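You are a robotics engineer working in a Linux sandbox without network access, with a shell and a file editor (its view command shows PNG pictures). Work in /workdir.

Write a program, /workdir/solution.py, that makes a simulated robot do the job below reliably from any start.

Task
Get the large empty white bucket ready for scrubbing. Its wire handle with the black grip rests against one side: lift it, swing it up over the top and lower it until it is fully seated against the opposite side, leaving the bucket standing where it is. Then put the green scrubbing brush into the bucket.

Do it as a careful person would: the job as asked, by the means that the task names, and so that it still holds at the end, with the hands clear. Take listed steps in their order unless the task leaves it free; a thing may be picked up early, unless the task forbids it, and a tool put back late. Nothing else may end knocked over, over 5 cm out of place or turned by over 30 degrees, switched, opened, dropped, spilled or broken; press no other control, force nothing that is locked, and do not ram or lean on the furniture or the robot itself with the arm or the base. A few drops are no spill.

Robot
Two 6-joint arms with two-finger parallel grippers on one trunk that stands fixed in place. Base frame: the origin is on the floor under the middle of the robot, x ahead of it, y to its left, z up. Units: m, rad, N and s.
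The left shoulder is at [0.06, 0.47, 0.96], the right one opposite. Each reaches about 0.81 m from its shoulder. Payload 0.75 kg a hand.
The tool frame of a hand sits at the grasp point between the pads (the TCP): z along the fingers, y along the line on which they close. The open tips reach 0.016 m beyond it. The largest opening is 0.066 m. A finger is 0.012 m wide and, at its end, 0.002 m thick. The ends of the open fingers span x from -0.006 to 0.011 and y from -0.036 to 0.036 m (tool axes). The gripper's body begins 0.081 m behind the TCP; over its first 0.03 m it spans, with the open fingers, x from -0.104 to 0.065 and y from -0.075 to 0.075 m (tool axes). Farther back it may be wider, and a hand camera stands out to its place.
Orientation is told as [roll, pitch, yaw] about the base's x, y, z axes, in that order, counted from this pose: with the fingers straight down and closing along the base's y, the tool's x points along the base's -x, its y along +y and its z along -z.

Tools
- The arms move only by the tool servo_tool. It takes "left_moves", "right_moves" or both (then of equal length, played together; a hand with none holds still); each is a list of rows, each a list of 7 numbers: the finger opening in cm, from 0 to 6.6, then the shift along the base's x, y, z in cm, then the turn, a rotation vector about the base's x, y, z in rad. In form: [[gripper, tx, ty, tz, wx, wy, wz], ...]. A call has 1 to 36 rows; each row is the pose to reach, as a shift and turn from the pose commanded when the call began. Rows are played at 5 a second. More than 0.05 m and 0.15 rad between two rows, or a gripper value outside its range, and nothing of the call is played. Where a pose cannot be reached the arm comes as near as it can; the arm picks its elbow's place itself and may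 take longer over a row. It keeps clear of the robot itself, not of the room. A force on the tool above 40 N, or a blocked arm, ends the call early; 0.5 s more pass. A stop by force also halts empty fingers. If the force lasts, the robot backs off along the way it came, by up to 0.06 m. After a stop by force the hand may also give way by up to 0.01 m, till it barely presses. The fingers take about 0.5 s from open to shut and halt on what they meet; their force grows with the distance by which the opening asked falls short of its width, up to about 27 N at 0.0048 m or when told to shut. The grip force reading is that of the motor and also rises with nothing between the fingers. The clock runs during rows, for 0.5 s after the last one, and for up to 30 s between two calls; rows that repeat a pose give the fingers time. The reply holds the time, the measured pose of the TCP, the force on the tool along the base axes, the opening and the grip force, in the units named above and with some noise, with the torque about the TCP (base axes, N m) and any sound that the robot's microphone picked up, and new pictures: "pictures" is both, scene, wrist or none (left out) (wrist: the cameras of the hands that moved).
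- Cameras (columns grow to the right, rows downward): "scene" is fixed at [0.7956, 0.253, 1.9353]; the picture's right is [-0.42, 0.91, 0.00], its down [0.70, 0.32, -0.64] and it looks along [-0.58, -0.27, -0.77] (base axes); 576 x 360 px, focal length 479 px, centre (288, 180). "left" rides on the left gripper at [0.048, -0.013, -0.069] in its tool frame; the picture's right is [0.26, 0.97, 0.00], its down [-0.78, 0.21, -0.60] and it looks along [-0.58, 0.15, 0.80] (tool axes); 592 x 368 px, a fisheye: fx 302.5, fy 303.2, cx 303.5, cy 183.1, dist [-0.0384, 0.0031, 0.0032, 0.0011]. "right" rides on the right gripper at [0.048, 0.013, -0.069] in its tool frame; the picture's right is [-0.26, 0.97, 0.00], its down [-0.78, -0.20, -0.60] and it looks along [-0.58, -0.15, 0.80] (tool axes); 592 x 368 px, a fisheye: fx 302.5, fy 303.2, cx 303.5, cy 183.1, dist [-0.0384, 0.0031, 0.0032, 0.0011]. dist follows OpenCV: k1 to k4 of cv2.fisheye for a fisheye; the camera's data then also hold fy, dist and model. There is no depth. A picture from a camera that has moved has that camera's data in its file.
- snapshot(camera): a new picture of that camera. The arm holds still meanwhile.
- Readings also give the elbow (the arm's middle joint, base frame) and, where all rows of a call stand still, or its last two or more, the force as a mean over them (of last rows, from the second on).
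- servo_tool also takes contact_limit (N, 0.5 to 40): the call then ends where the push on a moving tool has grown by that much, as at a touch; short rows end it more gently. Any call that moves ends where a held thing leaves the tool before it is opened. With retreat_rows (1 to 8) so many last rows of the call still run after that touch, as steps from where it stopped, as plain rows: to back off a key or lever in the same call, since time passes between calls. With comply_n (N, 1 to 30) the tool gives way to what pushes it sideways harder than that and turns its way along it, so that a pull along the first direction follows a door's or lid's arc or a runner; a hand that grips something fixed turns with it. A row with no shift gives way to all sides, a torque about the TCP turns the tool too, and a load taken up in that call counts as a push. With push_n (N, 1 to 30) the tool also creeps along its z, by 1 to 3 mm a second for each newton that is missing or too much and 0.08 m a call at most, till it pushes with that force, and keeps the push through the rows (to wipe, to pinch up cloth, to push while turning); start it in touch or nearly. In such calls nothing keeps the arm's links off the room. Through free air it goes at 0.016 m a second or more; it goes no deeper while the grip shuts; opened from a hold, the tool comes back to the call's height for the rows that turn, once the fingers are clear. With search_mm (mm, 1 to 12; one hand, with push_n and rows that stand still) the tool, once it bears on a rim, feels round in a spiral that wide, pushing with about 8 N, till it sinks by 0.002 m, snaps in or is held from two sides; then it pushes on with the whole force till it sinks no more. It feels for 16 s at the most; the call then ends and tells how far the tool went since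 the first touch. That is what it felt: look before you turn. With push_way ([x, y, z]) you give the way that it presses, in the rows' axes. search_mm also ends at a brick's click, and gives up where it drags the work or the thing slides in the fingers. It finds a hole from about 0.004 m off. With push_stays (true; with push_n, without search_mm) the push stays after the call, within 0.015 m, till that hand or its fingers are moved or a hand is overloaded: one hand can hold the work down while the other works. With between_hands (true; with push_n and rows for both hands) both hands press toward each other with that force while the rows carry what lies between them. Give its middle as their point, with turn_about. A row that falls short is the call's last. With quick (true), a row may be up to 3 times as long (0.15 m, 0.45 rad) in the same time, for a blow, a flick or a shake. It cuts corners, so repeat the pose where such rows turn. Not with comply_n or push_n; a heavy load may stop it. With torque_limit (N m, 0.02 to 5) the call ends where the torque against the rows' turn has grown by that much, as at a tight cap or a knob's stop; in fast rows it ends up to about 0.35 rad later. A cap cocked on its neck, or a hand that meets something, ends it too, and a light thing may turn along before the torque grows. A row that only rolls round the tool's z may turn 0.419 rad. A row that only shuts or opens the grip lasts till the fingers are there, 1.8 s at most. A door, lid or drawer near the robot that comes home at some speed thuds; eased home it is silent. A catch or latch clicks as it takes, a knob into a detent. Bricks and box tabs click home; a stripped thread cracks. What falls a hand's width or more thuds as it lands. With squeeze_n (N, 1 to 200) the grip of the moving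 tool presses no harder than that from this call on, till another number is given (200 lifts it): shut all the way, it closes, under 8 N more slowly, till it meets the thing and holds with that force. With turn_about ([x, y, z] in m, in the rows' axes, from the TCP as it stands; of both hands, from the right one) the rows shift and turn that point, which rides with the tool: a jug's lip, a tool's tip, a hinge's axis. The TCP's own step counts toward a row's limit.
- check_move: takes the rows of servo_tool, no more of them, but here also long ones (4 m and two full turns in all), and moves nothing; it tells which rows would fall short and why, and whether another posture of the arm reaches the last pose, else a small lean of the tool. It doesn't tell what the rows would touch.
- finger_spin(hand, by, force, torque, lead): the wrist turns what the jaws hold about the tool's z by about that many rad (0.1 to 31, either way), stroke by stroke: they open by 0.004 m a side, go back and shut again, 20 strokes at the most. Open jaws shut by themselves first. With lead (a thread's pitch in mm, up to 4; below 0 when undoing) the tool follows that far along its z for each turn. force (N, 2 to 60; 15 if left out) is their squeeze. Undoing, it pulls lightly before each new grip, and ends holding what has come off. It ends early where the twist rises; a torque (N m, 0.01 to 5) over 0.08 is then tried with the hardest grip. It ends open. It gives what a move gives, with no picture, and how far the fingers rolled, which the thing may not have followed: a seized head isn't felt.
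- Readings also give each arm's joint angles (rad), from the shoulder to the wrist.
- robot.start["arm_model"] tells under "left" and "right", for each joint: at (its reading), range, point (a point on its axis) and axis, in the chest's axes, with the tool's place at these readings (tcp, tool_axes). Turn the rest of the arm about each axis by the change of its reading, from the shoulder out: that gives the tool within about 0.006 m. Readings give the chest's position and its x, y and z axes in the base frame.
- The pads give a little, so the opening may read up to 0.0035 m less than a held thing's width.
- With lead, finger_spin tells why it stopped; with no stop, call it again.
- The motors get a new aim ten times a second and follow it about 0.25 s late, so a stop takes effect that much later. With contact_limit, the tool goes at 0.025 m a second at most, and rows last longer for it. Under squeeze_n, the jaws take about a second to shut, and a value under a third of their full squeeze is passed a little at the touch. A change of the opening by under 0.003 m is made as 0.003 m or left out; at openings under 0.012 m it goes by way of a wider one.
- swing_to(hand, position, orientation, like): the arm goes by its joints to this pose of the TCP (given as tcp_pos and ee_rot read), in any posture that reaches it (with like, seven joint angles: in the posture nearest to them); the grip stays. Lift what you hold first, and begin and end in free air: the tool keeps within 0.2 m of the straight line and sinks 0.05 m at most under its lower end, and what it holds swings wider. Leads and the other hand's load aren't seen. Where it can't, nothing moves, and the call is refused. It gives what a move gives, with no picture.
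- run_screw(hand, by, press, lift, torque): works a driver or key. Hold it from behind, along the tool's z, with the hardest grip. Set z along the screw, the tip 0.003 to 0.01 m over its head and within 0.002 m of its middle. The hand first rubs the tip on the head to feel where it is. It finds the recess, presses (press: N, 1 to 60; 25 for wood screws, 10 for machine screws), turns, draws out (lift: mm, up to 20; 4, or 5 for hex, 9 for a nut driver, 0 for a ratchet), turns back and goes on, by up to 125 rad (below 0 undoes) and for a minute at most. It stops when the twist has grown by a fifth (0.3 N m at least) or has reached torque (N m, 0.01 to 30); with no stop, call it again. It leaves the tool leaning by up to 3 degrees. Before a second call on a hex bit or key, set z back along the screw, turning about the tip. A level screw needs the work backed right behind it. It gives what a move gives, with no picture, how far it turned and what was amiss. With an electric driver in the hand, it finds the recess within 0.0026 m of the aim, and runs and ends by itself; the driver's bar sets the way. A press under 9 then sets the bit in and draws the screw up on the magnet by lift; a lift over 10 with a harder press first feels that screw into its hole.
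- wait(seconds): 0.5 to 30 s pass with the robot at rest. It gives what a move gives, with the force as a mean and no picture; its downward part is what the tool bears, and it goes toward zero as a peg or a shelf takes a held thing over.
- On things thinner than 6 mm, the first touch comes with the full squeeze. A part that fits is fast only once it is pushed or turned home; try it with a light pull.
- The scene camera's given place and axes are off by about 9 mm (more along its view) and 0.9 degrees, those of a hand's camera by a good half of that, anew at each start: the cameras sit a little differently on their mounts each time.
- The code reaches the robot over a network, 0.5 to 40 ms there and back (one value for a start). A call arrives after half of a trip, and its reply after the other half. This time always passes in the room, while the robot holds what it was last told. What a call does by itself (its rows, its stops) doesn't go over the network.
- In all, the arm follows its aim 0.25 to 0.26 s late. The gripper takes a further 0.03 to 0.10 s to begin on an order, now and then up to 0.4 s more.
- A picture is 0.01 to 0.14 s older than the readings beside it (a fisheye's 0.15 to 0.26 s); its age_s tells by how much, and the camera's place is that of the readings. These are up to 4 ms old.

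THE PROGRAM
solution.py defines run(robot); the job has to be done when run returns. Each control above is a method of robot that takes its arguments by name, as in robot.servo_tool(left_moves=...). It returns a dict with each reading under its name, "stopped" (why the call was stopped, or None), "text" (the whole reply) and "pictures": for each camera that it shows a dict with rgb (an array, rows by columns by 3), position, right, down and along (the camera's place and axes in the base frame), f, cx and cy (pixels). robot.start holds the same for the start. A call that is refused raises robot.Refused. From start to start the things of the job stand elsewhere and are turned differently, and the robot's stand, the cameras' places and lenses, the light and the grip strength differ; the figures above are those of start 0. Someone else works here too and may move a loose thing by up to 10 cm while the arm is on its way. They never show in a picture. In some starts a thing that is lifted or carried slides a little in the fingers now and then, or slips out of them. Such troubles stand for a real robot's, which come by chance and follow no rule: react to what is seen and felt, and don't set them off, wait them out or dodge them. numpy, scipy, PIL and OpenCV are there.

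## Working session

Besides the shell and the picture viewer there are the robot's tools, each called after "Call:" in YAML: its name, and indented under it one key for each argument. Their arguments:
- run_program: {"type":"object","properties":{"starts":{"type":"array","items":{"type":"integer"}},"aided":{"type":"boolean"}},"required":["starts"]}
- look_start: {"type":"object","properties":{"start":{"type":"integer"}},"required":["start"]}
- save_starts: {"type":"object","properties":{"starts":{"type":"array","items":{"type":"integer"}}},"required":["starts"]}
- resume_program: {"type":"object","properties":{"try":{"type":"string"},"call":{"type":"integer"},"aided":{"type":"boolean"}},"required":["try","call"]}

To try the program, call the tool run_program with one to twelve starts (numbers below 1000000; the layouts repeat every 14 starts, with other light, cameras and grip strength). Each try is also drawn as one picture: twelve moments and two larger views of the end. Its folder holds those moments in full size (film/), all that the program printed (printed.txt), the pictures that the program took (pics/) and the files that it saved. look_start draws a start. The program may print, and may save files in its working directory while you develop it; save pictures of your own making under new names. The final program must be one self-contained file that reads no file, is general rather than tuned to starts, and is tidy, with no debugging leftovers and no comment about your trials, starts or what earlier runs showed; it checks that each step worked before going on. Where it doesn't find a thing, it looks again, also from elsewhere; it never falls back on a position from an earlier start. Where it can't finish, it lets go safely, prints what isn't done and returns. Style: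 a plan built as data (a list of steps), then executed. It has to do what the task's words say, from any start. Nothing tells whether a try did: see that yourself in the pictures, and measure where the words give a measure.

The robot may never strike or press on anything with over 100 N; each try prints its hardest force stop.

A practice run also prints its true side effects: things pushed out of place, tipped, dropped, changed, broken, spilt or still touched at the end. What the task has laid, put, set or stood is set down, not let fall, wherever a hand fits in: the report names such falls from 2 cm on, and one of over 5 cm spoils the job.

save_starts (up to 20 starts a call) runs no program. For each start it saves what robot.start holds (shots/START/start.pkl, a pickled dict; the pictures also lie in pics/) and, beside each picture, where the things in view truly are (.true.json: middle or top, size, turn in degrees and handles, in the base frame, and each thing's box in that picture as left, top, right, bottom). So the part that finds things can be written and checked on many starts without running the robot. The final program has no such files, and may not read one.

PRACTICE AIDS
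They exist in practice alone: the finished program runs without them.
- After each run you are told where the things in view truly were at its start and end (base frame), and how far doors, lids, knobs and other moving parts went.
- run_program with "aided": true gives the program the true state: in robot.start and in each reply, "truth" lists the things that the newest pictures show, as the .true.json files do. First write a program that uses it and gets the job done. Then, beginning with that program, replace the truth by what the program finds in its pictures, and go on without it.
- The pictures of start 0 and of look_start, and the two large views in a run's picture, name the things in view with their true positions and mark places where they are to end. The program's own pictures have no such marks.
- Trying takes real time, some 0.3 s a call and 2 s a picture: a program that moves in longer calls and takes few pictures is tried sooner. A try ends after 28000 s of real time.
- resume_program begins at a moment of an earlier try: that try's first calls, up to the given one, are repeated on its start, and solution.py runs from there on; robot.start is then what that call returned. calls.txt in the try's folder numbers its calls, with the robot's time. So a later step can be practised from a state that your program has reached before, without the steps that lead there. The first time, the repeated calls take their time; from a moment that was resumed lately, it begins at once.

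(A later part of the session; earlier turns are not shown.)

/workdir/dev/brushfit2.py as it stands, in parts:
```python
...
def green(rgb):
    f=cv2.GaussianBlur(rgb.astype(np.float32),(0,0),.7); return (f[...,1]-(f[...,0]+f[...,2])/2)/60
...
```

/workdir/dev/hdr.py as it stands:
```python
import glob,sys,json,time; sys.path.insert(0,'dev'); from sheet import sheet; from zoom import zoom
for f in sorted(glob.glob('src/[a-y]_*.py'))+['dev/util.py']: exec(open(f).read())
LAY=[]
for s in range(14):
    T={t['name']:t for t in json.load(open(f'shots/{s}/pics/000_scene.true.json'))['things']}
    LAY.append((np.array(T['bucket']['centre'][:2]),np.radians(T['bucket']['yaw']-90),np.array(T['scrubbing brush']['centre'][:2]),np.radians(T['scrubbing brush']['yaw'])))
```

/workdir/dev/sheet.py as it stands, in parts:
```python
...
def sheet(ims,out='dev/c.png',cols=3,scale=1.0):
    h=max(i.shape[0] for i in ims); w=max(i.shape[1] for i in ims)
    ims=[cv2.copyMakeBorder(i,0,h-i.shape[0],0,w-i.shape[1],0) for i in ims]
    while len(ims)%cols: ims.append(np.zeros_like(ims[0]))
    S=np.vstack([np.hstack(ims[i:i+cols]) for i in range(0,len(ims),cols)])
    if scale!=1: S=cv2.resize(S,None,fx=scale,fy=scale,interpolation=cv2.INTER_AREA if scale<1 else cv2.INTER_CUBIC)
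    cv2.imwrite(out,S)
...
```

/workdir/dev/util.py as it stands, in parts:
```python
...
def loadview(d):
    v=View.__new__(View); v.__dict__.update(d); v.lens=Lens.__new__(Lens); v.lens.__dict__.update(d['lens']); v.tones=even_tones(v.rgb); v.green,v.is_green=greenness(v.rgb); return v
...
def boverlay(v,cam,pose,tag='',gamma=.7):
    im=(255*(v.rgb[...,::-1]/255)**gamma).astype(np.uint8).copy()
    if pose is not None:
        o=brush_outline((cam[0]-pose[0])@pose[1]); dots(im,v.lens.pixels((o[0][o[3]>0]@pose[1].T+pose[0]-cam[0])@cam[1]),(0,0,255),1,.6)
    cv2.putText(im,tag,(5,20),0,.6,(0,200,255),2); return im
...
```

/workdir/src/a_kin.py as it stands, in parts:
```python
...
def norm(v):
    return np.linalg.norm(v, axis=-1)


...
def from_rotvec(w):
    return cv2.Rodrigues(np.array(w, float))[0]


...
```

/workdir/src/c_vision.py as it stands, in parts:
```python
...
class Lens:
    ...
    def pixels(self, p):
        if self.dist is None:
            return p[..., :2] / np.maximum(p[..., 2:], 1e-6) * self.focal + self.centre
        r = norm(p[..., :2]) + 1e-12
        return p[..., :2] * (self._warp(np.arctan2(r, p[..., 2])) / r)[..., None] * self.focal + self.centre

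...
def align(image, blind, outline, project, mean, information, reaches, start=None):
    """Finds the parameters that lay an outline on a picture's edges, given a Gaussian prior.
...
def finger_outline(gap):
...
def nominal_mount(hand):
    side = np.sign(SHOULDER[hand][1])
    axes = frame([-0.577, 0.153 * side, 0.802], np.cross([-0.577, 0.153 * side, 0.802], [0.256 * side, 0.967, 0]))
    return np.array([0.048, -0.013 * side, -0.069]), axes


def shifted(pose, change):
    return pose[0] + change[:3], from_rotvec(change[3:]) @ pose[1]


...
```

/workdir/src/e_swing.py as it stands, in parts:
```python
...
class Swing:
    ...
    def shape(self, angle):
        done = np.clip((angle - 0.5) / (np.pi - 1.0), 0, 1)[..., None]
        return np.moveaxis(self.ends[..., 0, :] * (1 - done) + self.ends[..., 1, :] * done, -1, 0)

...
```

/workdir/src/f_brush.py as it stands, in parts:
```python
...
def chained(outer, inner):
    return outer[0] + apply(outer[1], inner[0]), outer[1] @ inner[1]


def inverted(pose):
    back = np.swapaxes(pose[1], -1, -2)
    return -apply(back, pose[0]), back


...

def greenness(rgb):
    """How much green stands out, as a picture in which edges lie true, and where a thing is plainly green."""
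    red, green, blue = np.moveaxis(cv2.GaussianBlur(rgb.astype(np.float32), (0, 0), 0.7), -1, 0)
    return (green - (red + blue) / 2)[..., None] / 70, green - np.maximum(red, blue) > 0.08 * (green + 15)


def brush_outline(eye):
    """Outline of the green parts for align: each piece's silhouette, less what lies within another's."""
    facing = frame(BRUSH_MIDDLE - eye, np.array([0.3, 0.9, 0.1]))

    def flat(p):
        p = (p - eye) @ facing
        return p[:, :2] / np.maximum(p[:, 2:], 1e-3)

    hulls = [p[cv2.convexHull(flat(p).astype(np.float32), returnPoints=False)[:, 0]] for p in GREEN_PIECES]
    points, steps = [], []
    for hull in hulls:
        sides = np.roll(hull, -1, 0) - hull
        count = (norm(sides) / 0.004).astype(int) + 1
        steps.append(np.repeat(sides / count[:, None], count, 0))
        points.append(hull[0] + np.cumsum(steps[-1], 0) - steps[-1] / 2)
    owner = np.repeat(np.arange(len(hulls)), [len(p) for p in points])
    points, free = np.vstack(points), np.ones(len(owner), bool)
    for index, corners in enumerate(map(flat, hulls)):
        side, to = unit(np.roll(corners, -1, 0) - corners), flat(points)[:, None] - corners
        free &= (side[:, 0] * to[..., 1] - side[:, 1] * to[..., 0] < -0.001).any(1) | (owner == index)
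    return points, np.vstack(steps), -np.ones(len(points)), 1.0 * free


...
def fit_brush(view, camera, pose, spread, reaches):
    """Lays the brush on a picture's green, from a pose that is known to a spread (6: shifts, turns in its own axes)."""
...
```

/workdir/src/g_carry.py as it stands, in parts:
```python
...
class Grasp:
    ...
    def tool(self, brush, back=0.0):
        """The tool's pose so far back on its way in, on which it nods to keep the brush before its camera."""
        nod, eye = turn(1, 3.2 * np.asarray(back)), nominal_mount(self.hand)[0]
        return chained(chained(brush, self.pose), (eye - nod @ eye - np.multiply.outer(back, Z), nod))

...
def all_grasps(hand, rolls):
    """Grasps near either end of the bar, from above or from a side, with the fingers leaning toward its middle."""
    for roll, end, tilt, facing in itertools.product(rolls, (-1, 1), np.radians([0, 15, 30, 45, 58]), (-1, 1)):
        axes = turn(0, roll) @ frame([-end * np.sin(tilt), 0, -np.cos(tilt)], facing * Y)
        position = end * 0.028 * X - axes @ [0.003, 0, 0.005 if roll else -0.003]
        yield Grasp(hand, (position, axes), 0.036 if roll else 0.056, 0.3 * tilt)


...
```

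View /workdir/dev/c.png

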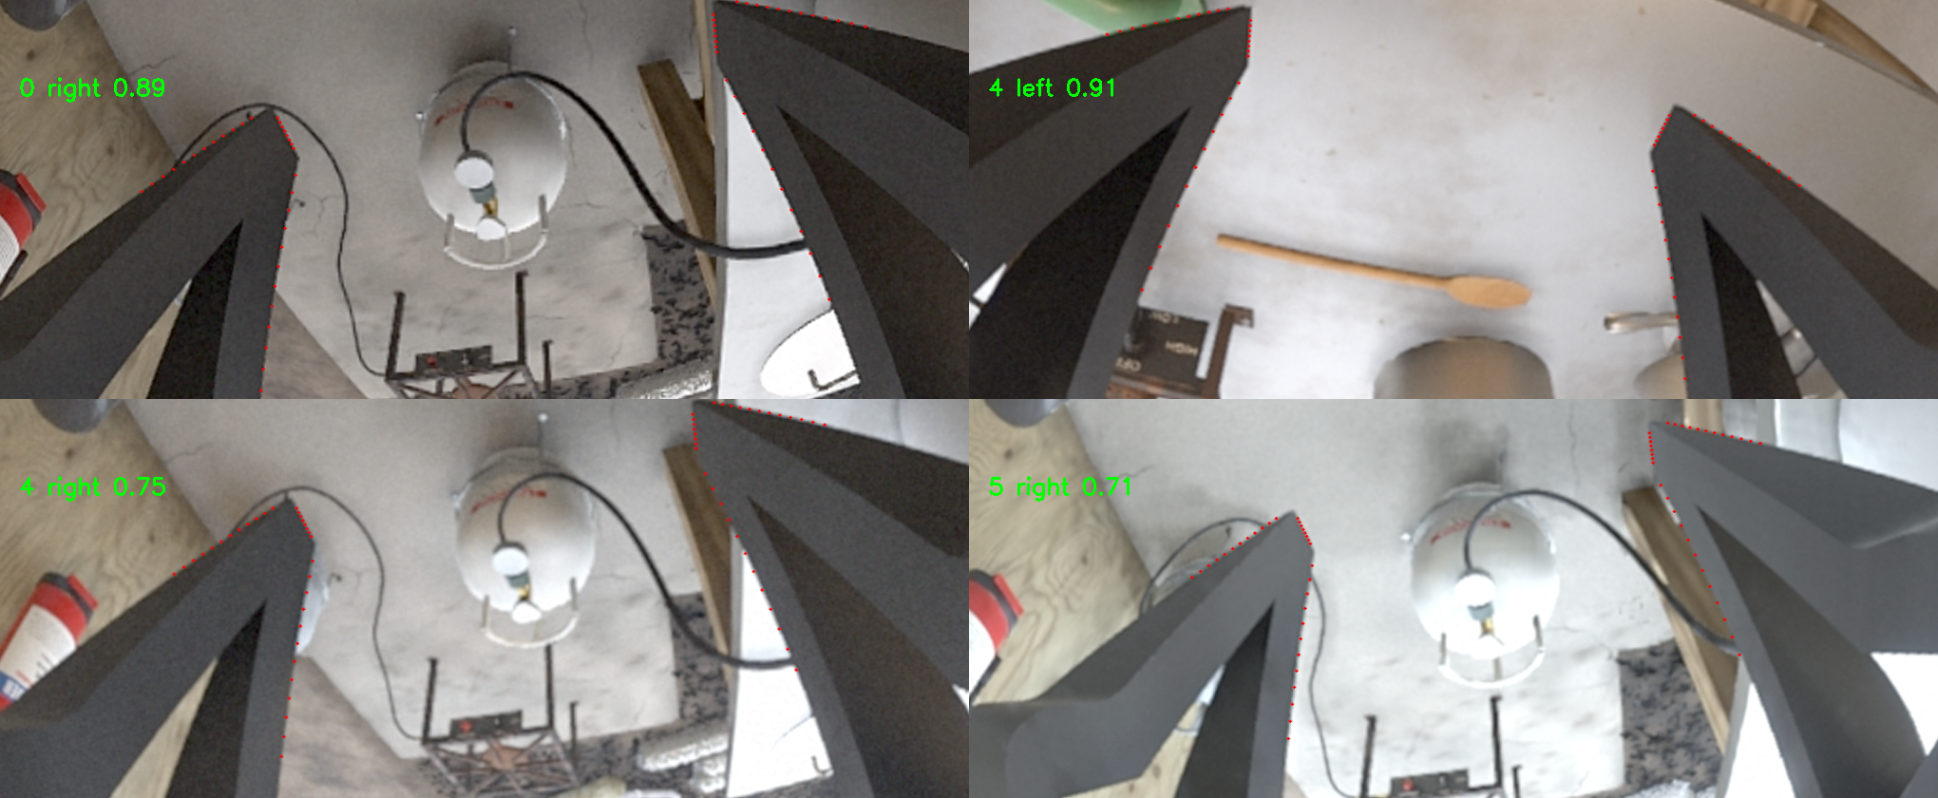

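```bash
cd /workdir; cat > dev/t.py <<'E'
exec(open('dev/hdr.py').read())
def fm(hand,v,gap,rot,fs,cs,gs):
    mount=nominal_mount(hand); lens=copy.deepcopy(v.lens)
    information = np.diag(np.r_[0,0,0,[rot**-2]*3,fs**-2,cs**-2,cs**-2,gs**-2])
    information[:3, :3] = mount[1] @ np.diag(np.array([0.0032, 0.0032, 0.008]) ** -2) @ mount[1].T
    def project(x, points):
        position, axes = shifted(mount, x[:6]); lens.focal=v.lens.focal*(1+x[6]); lens.centre=v.lens.centre+x[7:9]*100
        return lens.pixels((points+np.sign(points[:,1:2])*Y*x[9]/2 - position) @ axes)
    fit = align(v.tones, np.zeros(v.rgb.shape[:2], np.float32), lambda x: finger_outline(gap), project, np.zeros(10), information, (36, 16, 6, 3))
    return fit
for d,idx in (('023_start5',(1,2,3,8,9,10)),('023_start4',(3,4,5,6)),('022_start0',(1,3,4))):
    L=pickle.load(open(f'runs/{d}/log.pkl','rb'))
    for i in idx:
        V=loadview(L[i][0]); print(d,i,V.name,V.lens.focal,V.lens.centre)
        for a in ((.005,1e-6,1e-6,1e-6),(.03,1e-6,1e-6,1e-6),(.005,.02,.03,1e-6)):
            f=fm(V.name,V,.066,*a); print('    q %.2f'%f.quality,(f.x*1000).round(1))
E
python3 dev/t.py
```

```text
023_start5 1 right [302.5 303.2] [303.5 183.1]
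    q 0.72 [ 4.5 -0.1 -3.4 -4.1  4.   7.9 -0.   0.   0.   0. ]
    q 0.74 [ 3.8  0.  -3.9 -3.6 13.7  9.7 -0.   0.   0.   0. ]
    q 0.74 [  3.3  -0.2  -2.8  -3.9   1.5   6.3 -10.8  11.3  26.    0. ]
023_start5 2 right [302.5 303.2] [303.5 183.1]
    q 0.67 [ 4.8 -0.4 -3.4 -5.2  2.1  5.3 -0.  -0.   0.   0. ]
    q 0.68 [ 4.2 -0.5 -3.8 -7.3  9.8  6.4 -0.   0.   0.   0. ]
    q 0.68 [ 4.  -0.7 -3.  -4.5  0.7  5.2 -8.  -2.5 18.9  0. ]
023_start5 3 right [302.5 303.2] [303.5 183.1]
    q 0.44 [ 4.5 -0.3 -3.4 -4.3  1.4  4.6 -0.  -0.   0.  -0. ]
    q 0.53 [  0.9  -5.6   2.5  -8.9  24.6 -24.2  -0.    0.    0.    0. ]
    q 0.44 [ 3.7 -0.5 -3.1 -3.8  0.7  4.5 -7.2 -0.6 16.6 -0. ]
023_start5 8 right [302.5 303.2] [303.5 183.1]
    q 0.48 [ 2.1 -3.7  4.1  3.3  3.7 -8.2 -0.  -0.   0.   0. ]
    q 0.54 [  1.   -5.3   2.8  -7.3  22.5 -20.8  -0.    0.    0.    0. ]
    q 0.50 [  1.4  -4.3   4.3   3.6   2.9  -8.9  -7.7 -11.   21.1   0. ]
023_start5 9 right [302.5 303.2] [303.5 183.1]
    q 0.48 [ 1.5 -3.1  2.  -4.5  0.2  4.8 -0.  -0.   0.  -0. ]
    q 0.49 [ 1.  -3.2  1.2 -9.2  7.2  6.9 -0.   0.   0.   0. ]
    q 0.48 [ 1.1 -3.2  1.9 -4.4 -0.1  4.9 -2.5 -1.1 11.1 -0. ]
023_start5 10 right [302.5 303.2] [303.5 183.1]
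    q 0.47 [ 1.5 -3.2  2.3 -3.   0.6  1.5 -0.  -0.   0.   0. ]
    q 0.49 [ 0.2 -0.4  0.3  0.6  7.7 35.1 -0.   0.   0.  -0. ]
    q 0.48 [ 1.3 -3.5  2.2 -2.6  0.4  1.5 -2.  -6.2 11.   0. ]
023_start4 3 right [302.5 303.2] [303.5 183.1]
    q 0.63 [-2.8 -0.1  6.   0.3 -4.5  1.3  0.   0.  -0.   0. ]
    q 0.65 [ -2.3   0.3   6.7   3.4 -14.5   3.7   0.   -0.   -0.    0. ]
    q 0.64 [ -2.    0.2   5.5  -0.5  -2.5   2.2  10.4   3.4 -19.1   0. ]
023_start4 4 right [302.5 303.2] [303.5 183.1]
    q 0.65 [-2.8 -0.1  6.3 -0.3 -4.8  1.7  0.   0.  -0.   0. ]
    q 0.62 [-1.   4.  -0.3 -6.9 -8.  24.8  0.  -0.  -0.  -0. ]
    q 0.66 [ -2.3   0.3   6.2  -0.8  -2.8   2.3   5.6   4.1 -18.8   0. ]
023_start4 5 right [302.5 303.2] [303.5 183.1]
    q 0.73 [-2.9  0.   6.3  0.4 -4.1  1.6  0.   0.  -0.   0. ]
    q 0.75 [ -2.4   0.8   6.9   7.  -12.9   5.7   0.    0.    0.    0. ]
    q 0.74 [ -2.3   0.5   6.1  -0.1  -2.5   2.1   6.5   8.  -18.3   0. ]
023_start4 6 right [302.5 303.2] [303.5 183.1]
    q 0.77 [-2.8  0.   6.3  0.5 -4.6  1.5  0.   0.  -0.   0. ]
    q 0.79 [ -2.3   0.6   6.9   5.9 -13.9   4.8   0.    0.   -0.    0. ]
    q 0.78 [ -2.2   0.4   6.   -0.3  -2.7   2.    7.7   5.5 -19.7   0. ]
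022_start0 1 right [302.5 303.2] [303.5 183.1]
    q 0.71 [-6.5 -1.3 14.1 -1.5  0.1 -0.2  0.  -0.   0.   0. ]
    q 0.70 [-6.5 -1.4 14.1 -3.3 -0.2 -1.1  0.   0.   0.   0. ]
    q 0.70 [-6.2 -1.3 13.5 -1.2  0.1  0.4  8.1 -5.6  5.3  0. ]
022_start0 3 right [302.5 303.2] [303.5 183.1]
    q 0.56 [-6.5 -1.2 14.2 -2.  -1.4  0.7  0.  -0.  -0.   0. ]
    q 0.57 [-6.4 -1.4 14.2 -4.  -2.4 -0.5  0.  -0.   0.   0. ]
    q 0.56 [-6.1 -1.2 13.6 -1.6 -0.6  1.3  8.1 -3.7  1.2  0. ]
022_start0 4 right [302.5 303.2] [303.5 183.1]
    q 0.56 [-6.5 -1.1 14.2 -1.5 -0.5  1.3  0.  -0.   0.   0. ]
    q 0.56 [-6.5 -1.3 14.1 -3.2 -0.3  0.5  0.  -0.   0.   0. ]
    q 0.55 [-6.2 -1.1 13.6 -1.3 -0.3  1.5  7.6 -1.1  2.8  0. ]
```

```bash
cd /workdir; cat > dev/t.py <<'E'
exec(open('dev/hdr.py').read())
ims=[]
for d,idx in (('022_start4',(29,31,32,33,34,36)),('022_start5',None),('022_start1',None)):
    L=pickle.load(open(f'runs/{d}/log.pkl','rb'))
    if idx is None: idx=[i for i,l in enumerate(L) if 'brush' in l[3] and l[0]['name']!='scene'][1:9:3]
    for i in idx:
        V=loadview(L[i][0]); g=V.green[...,0]; m=V.is_green&(V.blind<.5)
        print(d,i,m.sum(),np.percentile(g[m],[25,50,75,90]).round(2), V.rgb[m].mean(0).round())
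        im=V.rgb[...,::-1].copy(); e=np.clip(g/np.percentile(g[m],75)*160+50,0,255).astype(np.uint8); ims+=[im,cv2.cvtColor(e,cv2.COLOR_GRAY2BGR)]
sheet(ims,cols=6,scale=.55)
E
python3 dev/t.py
```

```text
022_start4 29 15529 [0.51 0.56 0.63 0.7 ] [ 90. 122.  75.]
022_start4 31 43623 [0.38 0.41 0.45 0.51] [67. 92. 57.]
022_start4 32 39077 [0.32 0.38 0.43 0.52] [64. 88. 58.]
022_start4 33 39441 [0.29 0.36 0.39 0.41] [56. 80. 57.]
022_start4 34 9925 [0.12 0.24 0.4  0.47] [60. 75. 53.]
022_start4 36 32427 [0.08 0.11 0.21 0.29] [31. 39. 27.]
022_start5 22 6728 [0.27 0.32 0.37 0.39] [57. 82. 63.]
022_start5 27 8380 [0.45 0.54 0.59 0.64] [ 85. 125.  93.]
022_start5 31 6772 [0.3  0.35 0.4  0.43] [63. 90. 70.]
022_start1 34 13203 [0.31 0.36 0.4  0.44] [70. 92. 66.]
022_start1 37 27706 [0.34 0.46 0.52 0.57] [ 81. 109.  78.]
022_start1 40 12780 [0.17 0.27 0.33 0.35] [45. 56. 33.]
```

View /workdir/dev/c.png

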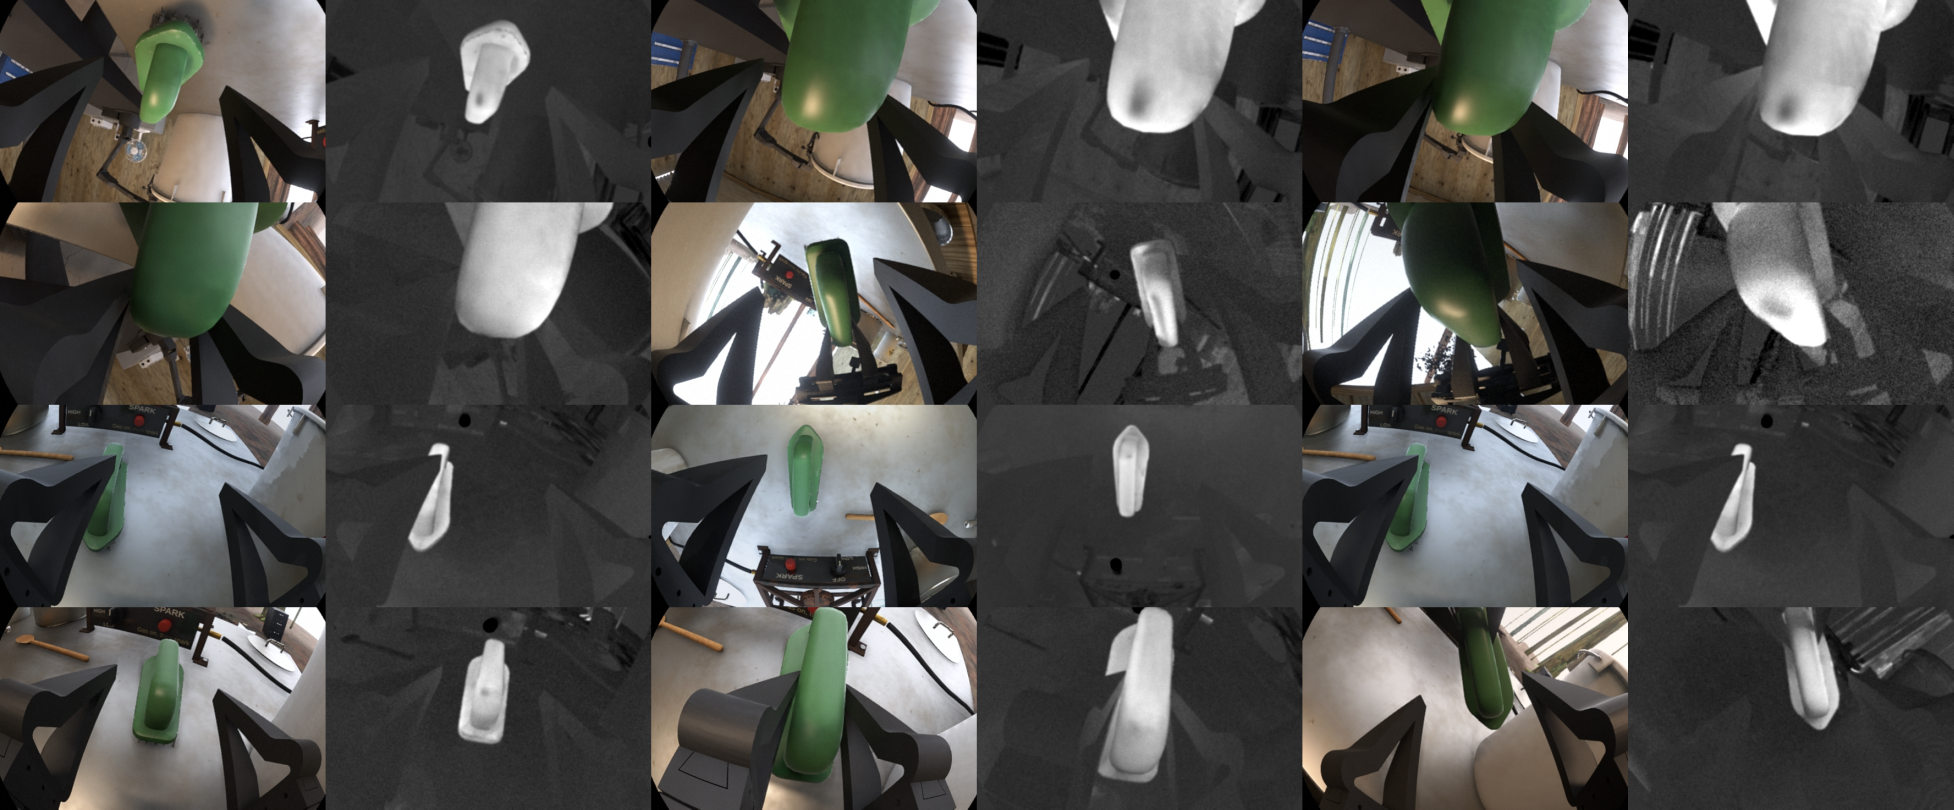

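```bash
cd /workdir; sed -n '/== find the brush/,$p' runs/022_start1/log.txt | cut -c1-200 | head -40;  sed -n '/== find the brush/,$p' runs/022_start5/log.txt | cut -c1-200 | head -12
```

```text
== find the brush 176.1
33 locate  ('q 0.72', array([0.507, 0.124, 0.897]), array([ 1., -2., 13.]))  | brush [0.505, 0.128, 0.902] yaw 13 tilt 0 low 0.860
== pick up the brush 186.0
   take l end-1 t58 cam-in
34 brush   q 0.66 l d [ 4. -5. 13.] [-2.  1. -1.] at [0.511 0.118 0.911] [-1. -1. 12.] gap 0.0659  | brush [0.505, 0.128, 0.902] yaw 13 tilt 0 low 0.860
35 brush   q 0.66 l d [-0.  1. -2.] [0. 0. 0.] at [0.511 0.12  0.909] [-0. -0. 12.] gap 0.0659  | brush [0.505, 0.128, 0.902] yaw 13 tilt 0 low 0.860
36 brush   q 0.63 l d [-0.  0. -0.] [ 0. -0.  0.] at [0.51  0.12  0.909] [-0. -1. 12.] gap 0.0561  | brush [0.505, 0.128, 0.902] yaw 13 tilt 0 low 0.860
37 held    q 0.58 l d [ 1. -1. -1.] [ 1. -0.  1.] at [0.51  0.119 0.955] [ 0. -0. 12.] gap 0.0252  | brush [0.505, 0.127, 0.949] yaw 13 tilt 1 low 0.906
== get the brush into the better hand 218.4
38 held    q 0.51 l d [-3. -0. -1.] [-0. -6. -0.] at [0.422 0.143 0.976] [ 67.  -1. -95.] gap 0.0252  | brush [0.422, 0.153, 0.975] yaw -91 tilt 66 low 0.930
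   take r end+1 t15 cam-out
Could not get the brush into the better hand: a pose is beyond the right arm.
== back off 230.5
== get the brush into the better hand 232.1
39 held    q 0.53 l d [0. 0. 0.] [-0.  0.  0.] at [0.416 0.084 0.976] [  68.   23. -113.] gap 0.0252  | brush [0.417, 0.091, 0.977] yaw -109 tilt 70 low 0.903
   take r end+1 t15 cam-in
40 brush   q 0.42 r d [-11.   5.  14.] [ 1.  8. -2.] at [0.411 0.098 0.991] [  72.   28. -105.] gap 0.0659  | brush [0.418, 0.089, 0.979] yaw -109 tilt 70 low 0.904
41 brush   q 0.44 r d [ 1. -1. -0.] [ 0. -0.  0.] at [0.411 0.097 0.989] [  72.   28. -105.] gap 0.0659  | brush [0.418, 0.089, 0.979] yaw -109 tilt 70 low 0.904
42 brush   q 0.39 r d [0. 1. 1.] [ 0. -1.  0.] at [0.41  0.096 0.99 ] [  72.   28. -106.] gap 0.0561  | brush [0.418, 0.089, 0.978] yaw -109 tilt 70 low 0.904
Could not get the brush into the better hand: the brush is not where it was.
== back off 254.5
== get the brush into the better hand 259.4
43 held    q 0.56 l d [-1. -1. -1.] [ 0. -1.  0.] at [0.417 0.087 0.979] [  68.   23. -114.] gap 0.0252  | brush [0.417, 0.094, 0.98] yaw -109 tilt 70 low 0.905
   take r end+1 t15 cam-in
44 brush   q 0.42 r d [-10.   3.  16.] [ 0.  9. -3.] at [0.41  0.102 0.992] [  72.   28. -105.] gap 0.0659  | brush [0.416, 0.095, 0.98] yaw -109 tilt 70 low 0.906
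45 brush   q 0.42 r d [-1. -0.  1.] [-0. -0.  0.] at [0.409 0.103 0.993] [  71.   28. -105.] gap 0.0659  | brush [0.416, 0.095, 0.98] yaw -109 tilt 70 low 0.906
46 brush   q 0.38 r d [ 2.  0. -1.] [-0. -1. -0.] at [0.41  0.1   0.991] [  70.   28. -107.] gap 0.0561  | brush [0.416, 0.095, 0.981] yaw -109 tilt 70 low 0.907
Could not get the brush into the better hand: the brush is not where it was.
== back off 291.3
== get the brush into the better hand 296.0
47 held    q 0.56 l d [-1. -0. -1.] [-0. -1.  0.] at [0.419 0.083 0.987] [  69.   23. -114.] gap 0.0252  | brush [0.418, 0.09, 0.988] yaw -108 tilt 71 low 0.913
   take r end+1 t15 cam-in
48 brush   q 0.43 r d [-11.   8.  17.] [ 0.  9. -3.] at [0.412 0.097 1.006] [  73.   28. -105.] gap 0.0659  | brush [0.42, 0.088, 0.992] yaw -108 tilt 72 low 0.918
49 brush   q 0.44 r d [ 1. -0. -0.] [-0.  0.  0.] at [0.412 0.096 1.005] [  73.   28. -105.] gap 0.0659  | brush [0.42, 0.088, 0.993] yaw -108 tilt 72 low 0.919
50 brush   q 0.38 r d [-0.  1. -1.] [-0. -2.  0.] at [0.413 0.095 1.005] [  72.   27. -107.] gap 0.0561  | brush [0.419, 0.088, 0.993] yaw -108 tilt 72 low 0.920
Could not get the brush into the better hand: the brush is not where it was.
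== back off 328.0
== get the brush into the better hand 332.7
51 held    q 0.52 l d [1. 0. 1.] [-0.  1. -0.] at [0.417 0.085 0.985] [  69.   24. -112.] gap 0.0252  | brush [0.416, 0.091, 0.986] yaw -108 tilt 72 low 0.911
   take r end+1 t15 cam-in
== find the brush 103.8
21 locate  ('q 0.75', array([0.421, 0.283, 0.903]), array([  5.,  -2., 177.]))  | brush [0.431, 0.307, 0.902] yaw 177 tilt 0 low 0.860
== pick up the brush 112.4
   take l end+1 t58 cam-in
22 brush   q 0.08 l d [  6. -18.   1.] [-2.  0. 10.] at [0.416 0.301 0.903] [   3.   -2. -173.] gap 0.0660  | brush [0.431, 0.307, 0.902] yaw 177 tilt 0 low 0.860
Could not pick up the brush: the brush is not where it was.
== back off 131.2
== find the brush 132.9
24 locate  ('q 0.74', array([0.421, 0.283, 0.903]), array([  5.,  -2., 177.]))  | brush [0.431, 0.307, 0.902] yaw 177 tilt 0 low 0.860
== pick up the brush 144.4
   take l end+1 t58 cam-in
25 brush   q 0.09 l d [  8. -20.   0.] [-2.  1. 10.] at [0.415 0.302 0.902] [   3.   -2. -173.] gap 0.0660  | brush [0.431, 0.307, 0.902] yaw 177 tilt 0 low 0.860
```

```bash
cd /workdir; python3 - <<'E'
s=open('src/f_brush.py').read()
old=s[s.index("def greenness"):s.index("def brush_outline")]
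new='''def greenness(rgb):
    """How much green stands out, raised where a green thing lies in the shade; and where a thing is plainly green."""
    red, green, blue = np.moveaxis(cv2.GaussianBlur(rgb.astype(np.float32), (0, 0), 0.7), -1, 0)
    excess, is_green = (green - (red + blue) / 2) / 70, green - np.maximum(red, blue) > 0.08 * (green + 15)
    share, total = (cv2.GaussianBlur(np.float32(part * is_green), (0, 0), 8) for part in (1, excess / 0.45))
    return (excess * np.clip((share + 0.05) / (total + 0.05), 1, 4))[..., None], is_green


'''
open('src/f_brush.py','w').write(s.replace(old,new))
E
cat > dev/t.py <<'E'
exec(open('dev/hdr.py').read())
def G(hand,end,t,cam):
    for g in all_grasps(hand,[0]):
        z=g.pose[1][:,2]; e=np.sign(g.pose[0][0])
        if e==end and round(np.degrees(np.arcsin(abs(z[0]))))==t and ('out' if g.pose[1][0,0]*e>0 else 'in')==cam: return g
ims=[]; rng=np.random.default_rng(0)
for d,i,g,back in (('022_start5',22,G('left',1,58,'in'),.1),('022_start1',34,G('left',-1,58,'in'),.1),('022_start1',40,G('right',1,15,'in'),.1),('022_start4',29,G('left',1,58,'out'),.1),('022_start4',34,G('right',-1,30,'out'),.1),('022_start4',36,G('right',-1,30,'out'),0),('022_start1',42,G('right',1,15,'in'),0)):
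    L=pickle.load(open(f'runs/{d}/log.pkl','rb')); V=loadview(L[i][0])
    pose=inverted(g.tool((np.zeros(3),np.eye(3)),back))
    sp=[.025]*3+[.12]*3 if back else [.003]*3+[.03]*3; R=(75,37,12,6,3) if back else (12,6,12,6,3)
    S=fit_brush(V,V.mount,pose,sp,R); ims.append(boverlay(V,V.mount,S.pose,'%.2f'%S.quality))
    ok=[]
    if back:
      for k in range(20):
        P=chained(S.pose,(rng.normal(size=3)*.015,from_rotvec(rng.normal(size=3)*.08)))
        T=fit_brush(V,V.mount,P,sp,R); ok.append((T.quality,norm(T.pose[0]-S.pose[0])*1000))
      ok=np.array(ok); print(d,i,'%.2f'%S.quality,ok[:,0].round(2),ok[:,1].round())
sheet(ims,cols=4,scale=.8)
E
python3 dev/t.py
```

```text
022_start5 22 0.11 [0.1  0.08 0.6  0.11 0.2  0.6  0.11 0.09 0.1  0.58 0.59 0.1  0.59 0.11 0.11 0.11 0.46 0.6  0.6  0.59] [12. 16. 47. 12. 42. 47. 15. 29. 30. 49. 47. 23. 46.  5. 13.  7. 32. 47. 47. 47.]
022_start1 34 0.71 [0.71 0.72 0.71 0.71 0.71 0.71 0.71 0.71 0.71 0.71 0.71 0.71 0.71 0.71 0.72 0.71 0.71 0.71 0.71 0.71] [0. 0. 0. 0. 0. 0. 0. 0. 0. 0. 0. 0. 0. 0. 0. 0. 0. 0. 0. 0.]
022_start1 40 0.53 [0.53 0.52 0.53 0.53 0.53 0.53 0.53 0.53 0.53 0.53 0.48 0.53 0.53 0.53 0.53 0.53 0.53 0.53 0.53 0.53] [ 1.  3.  1.  3.  0.  3.  1.  3.  3.  0. 21.  1.  1.  3.  2.  1.  3.  3.  2.  1.]
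022_start4 29 0.65 [0.65 0.65 0.65 0.65 0.64 0.65 0.64 0.21 0.64 0.65 0.64 0.65 0.41 0.65 0.64 0.65 0.64 0.63 0.49 0.25] [ 0.  0.  0.  0.  0.  0.  0. 66.  0.  0.  0.  0.  7.  0.  0.  0.  0.  0. 12. 19.]
022_start4 34 0.58 [0.58 0.58 0.57 0.58 0.57 0.58 0.58 0.57 0.58 0.58 0.58 0.58 0.58 0.58 0.58 0.58 0.58 0.58 0.58 0.58] [0. 0. 0. 0. 0. 0. 0. 0. 0. 0. 0. 0. 0. 0. 0. 0. 0. 0. 0. 0.]
```

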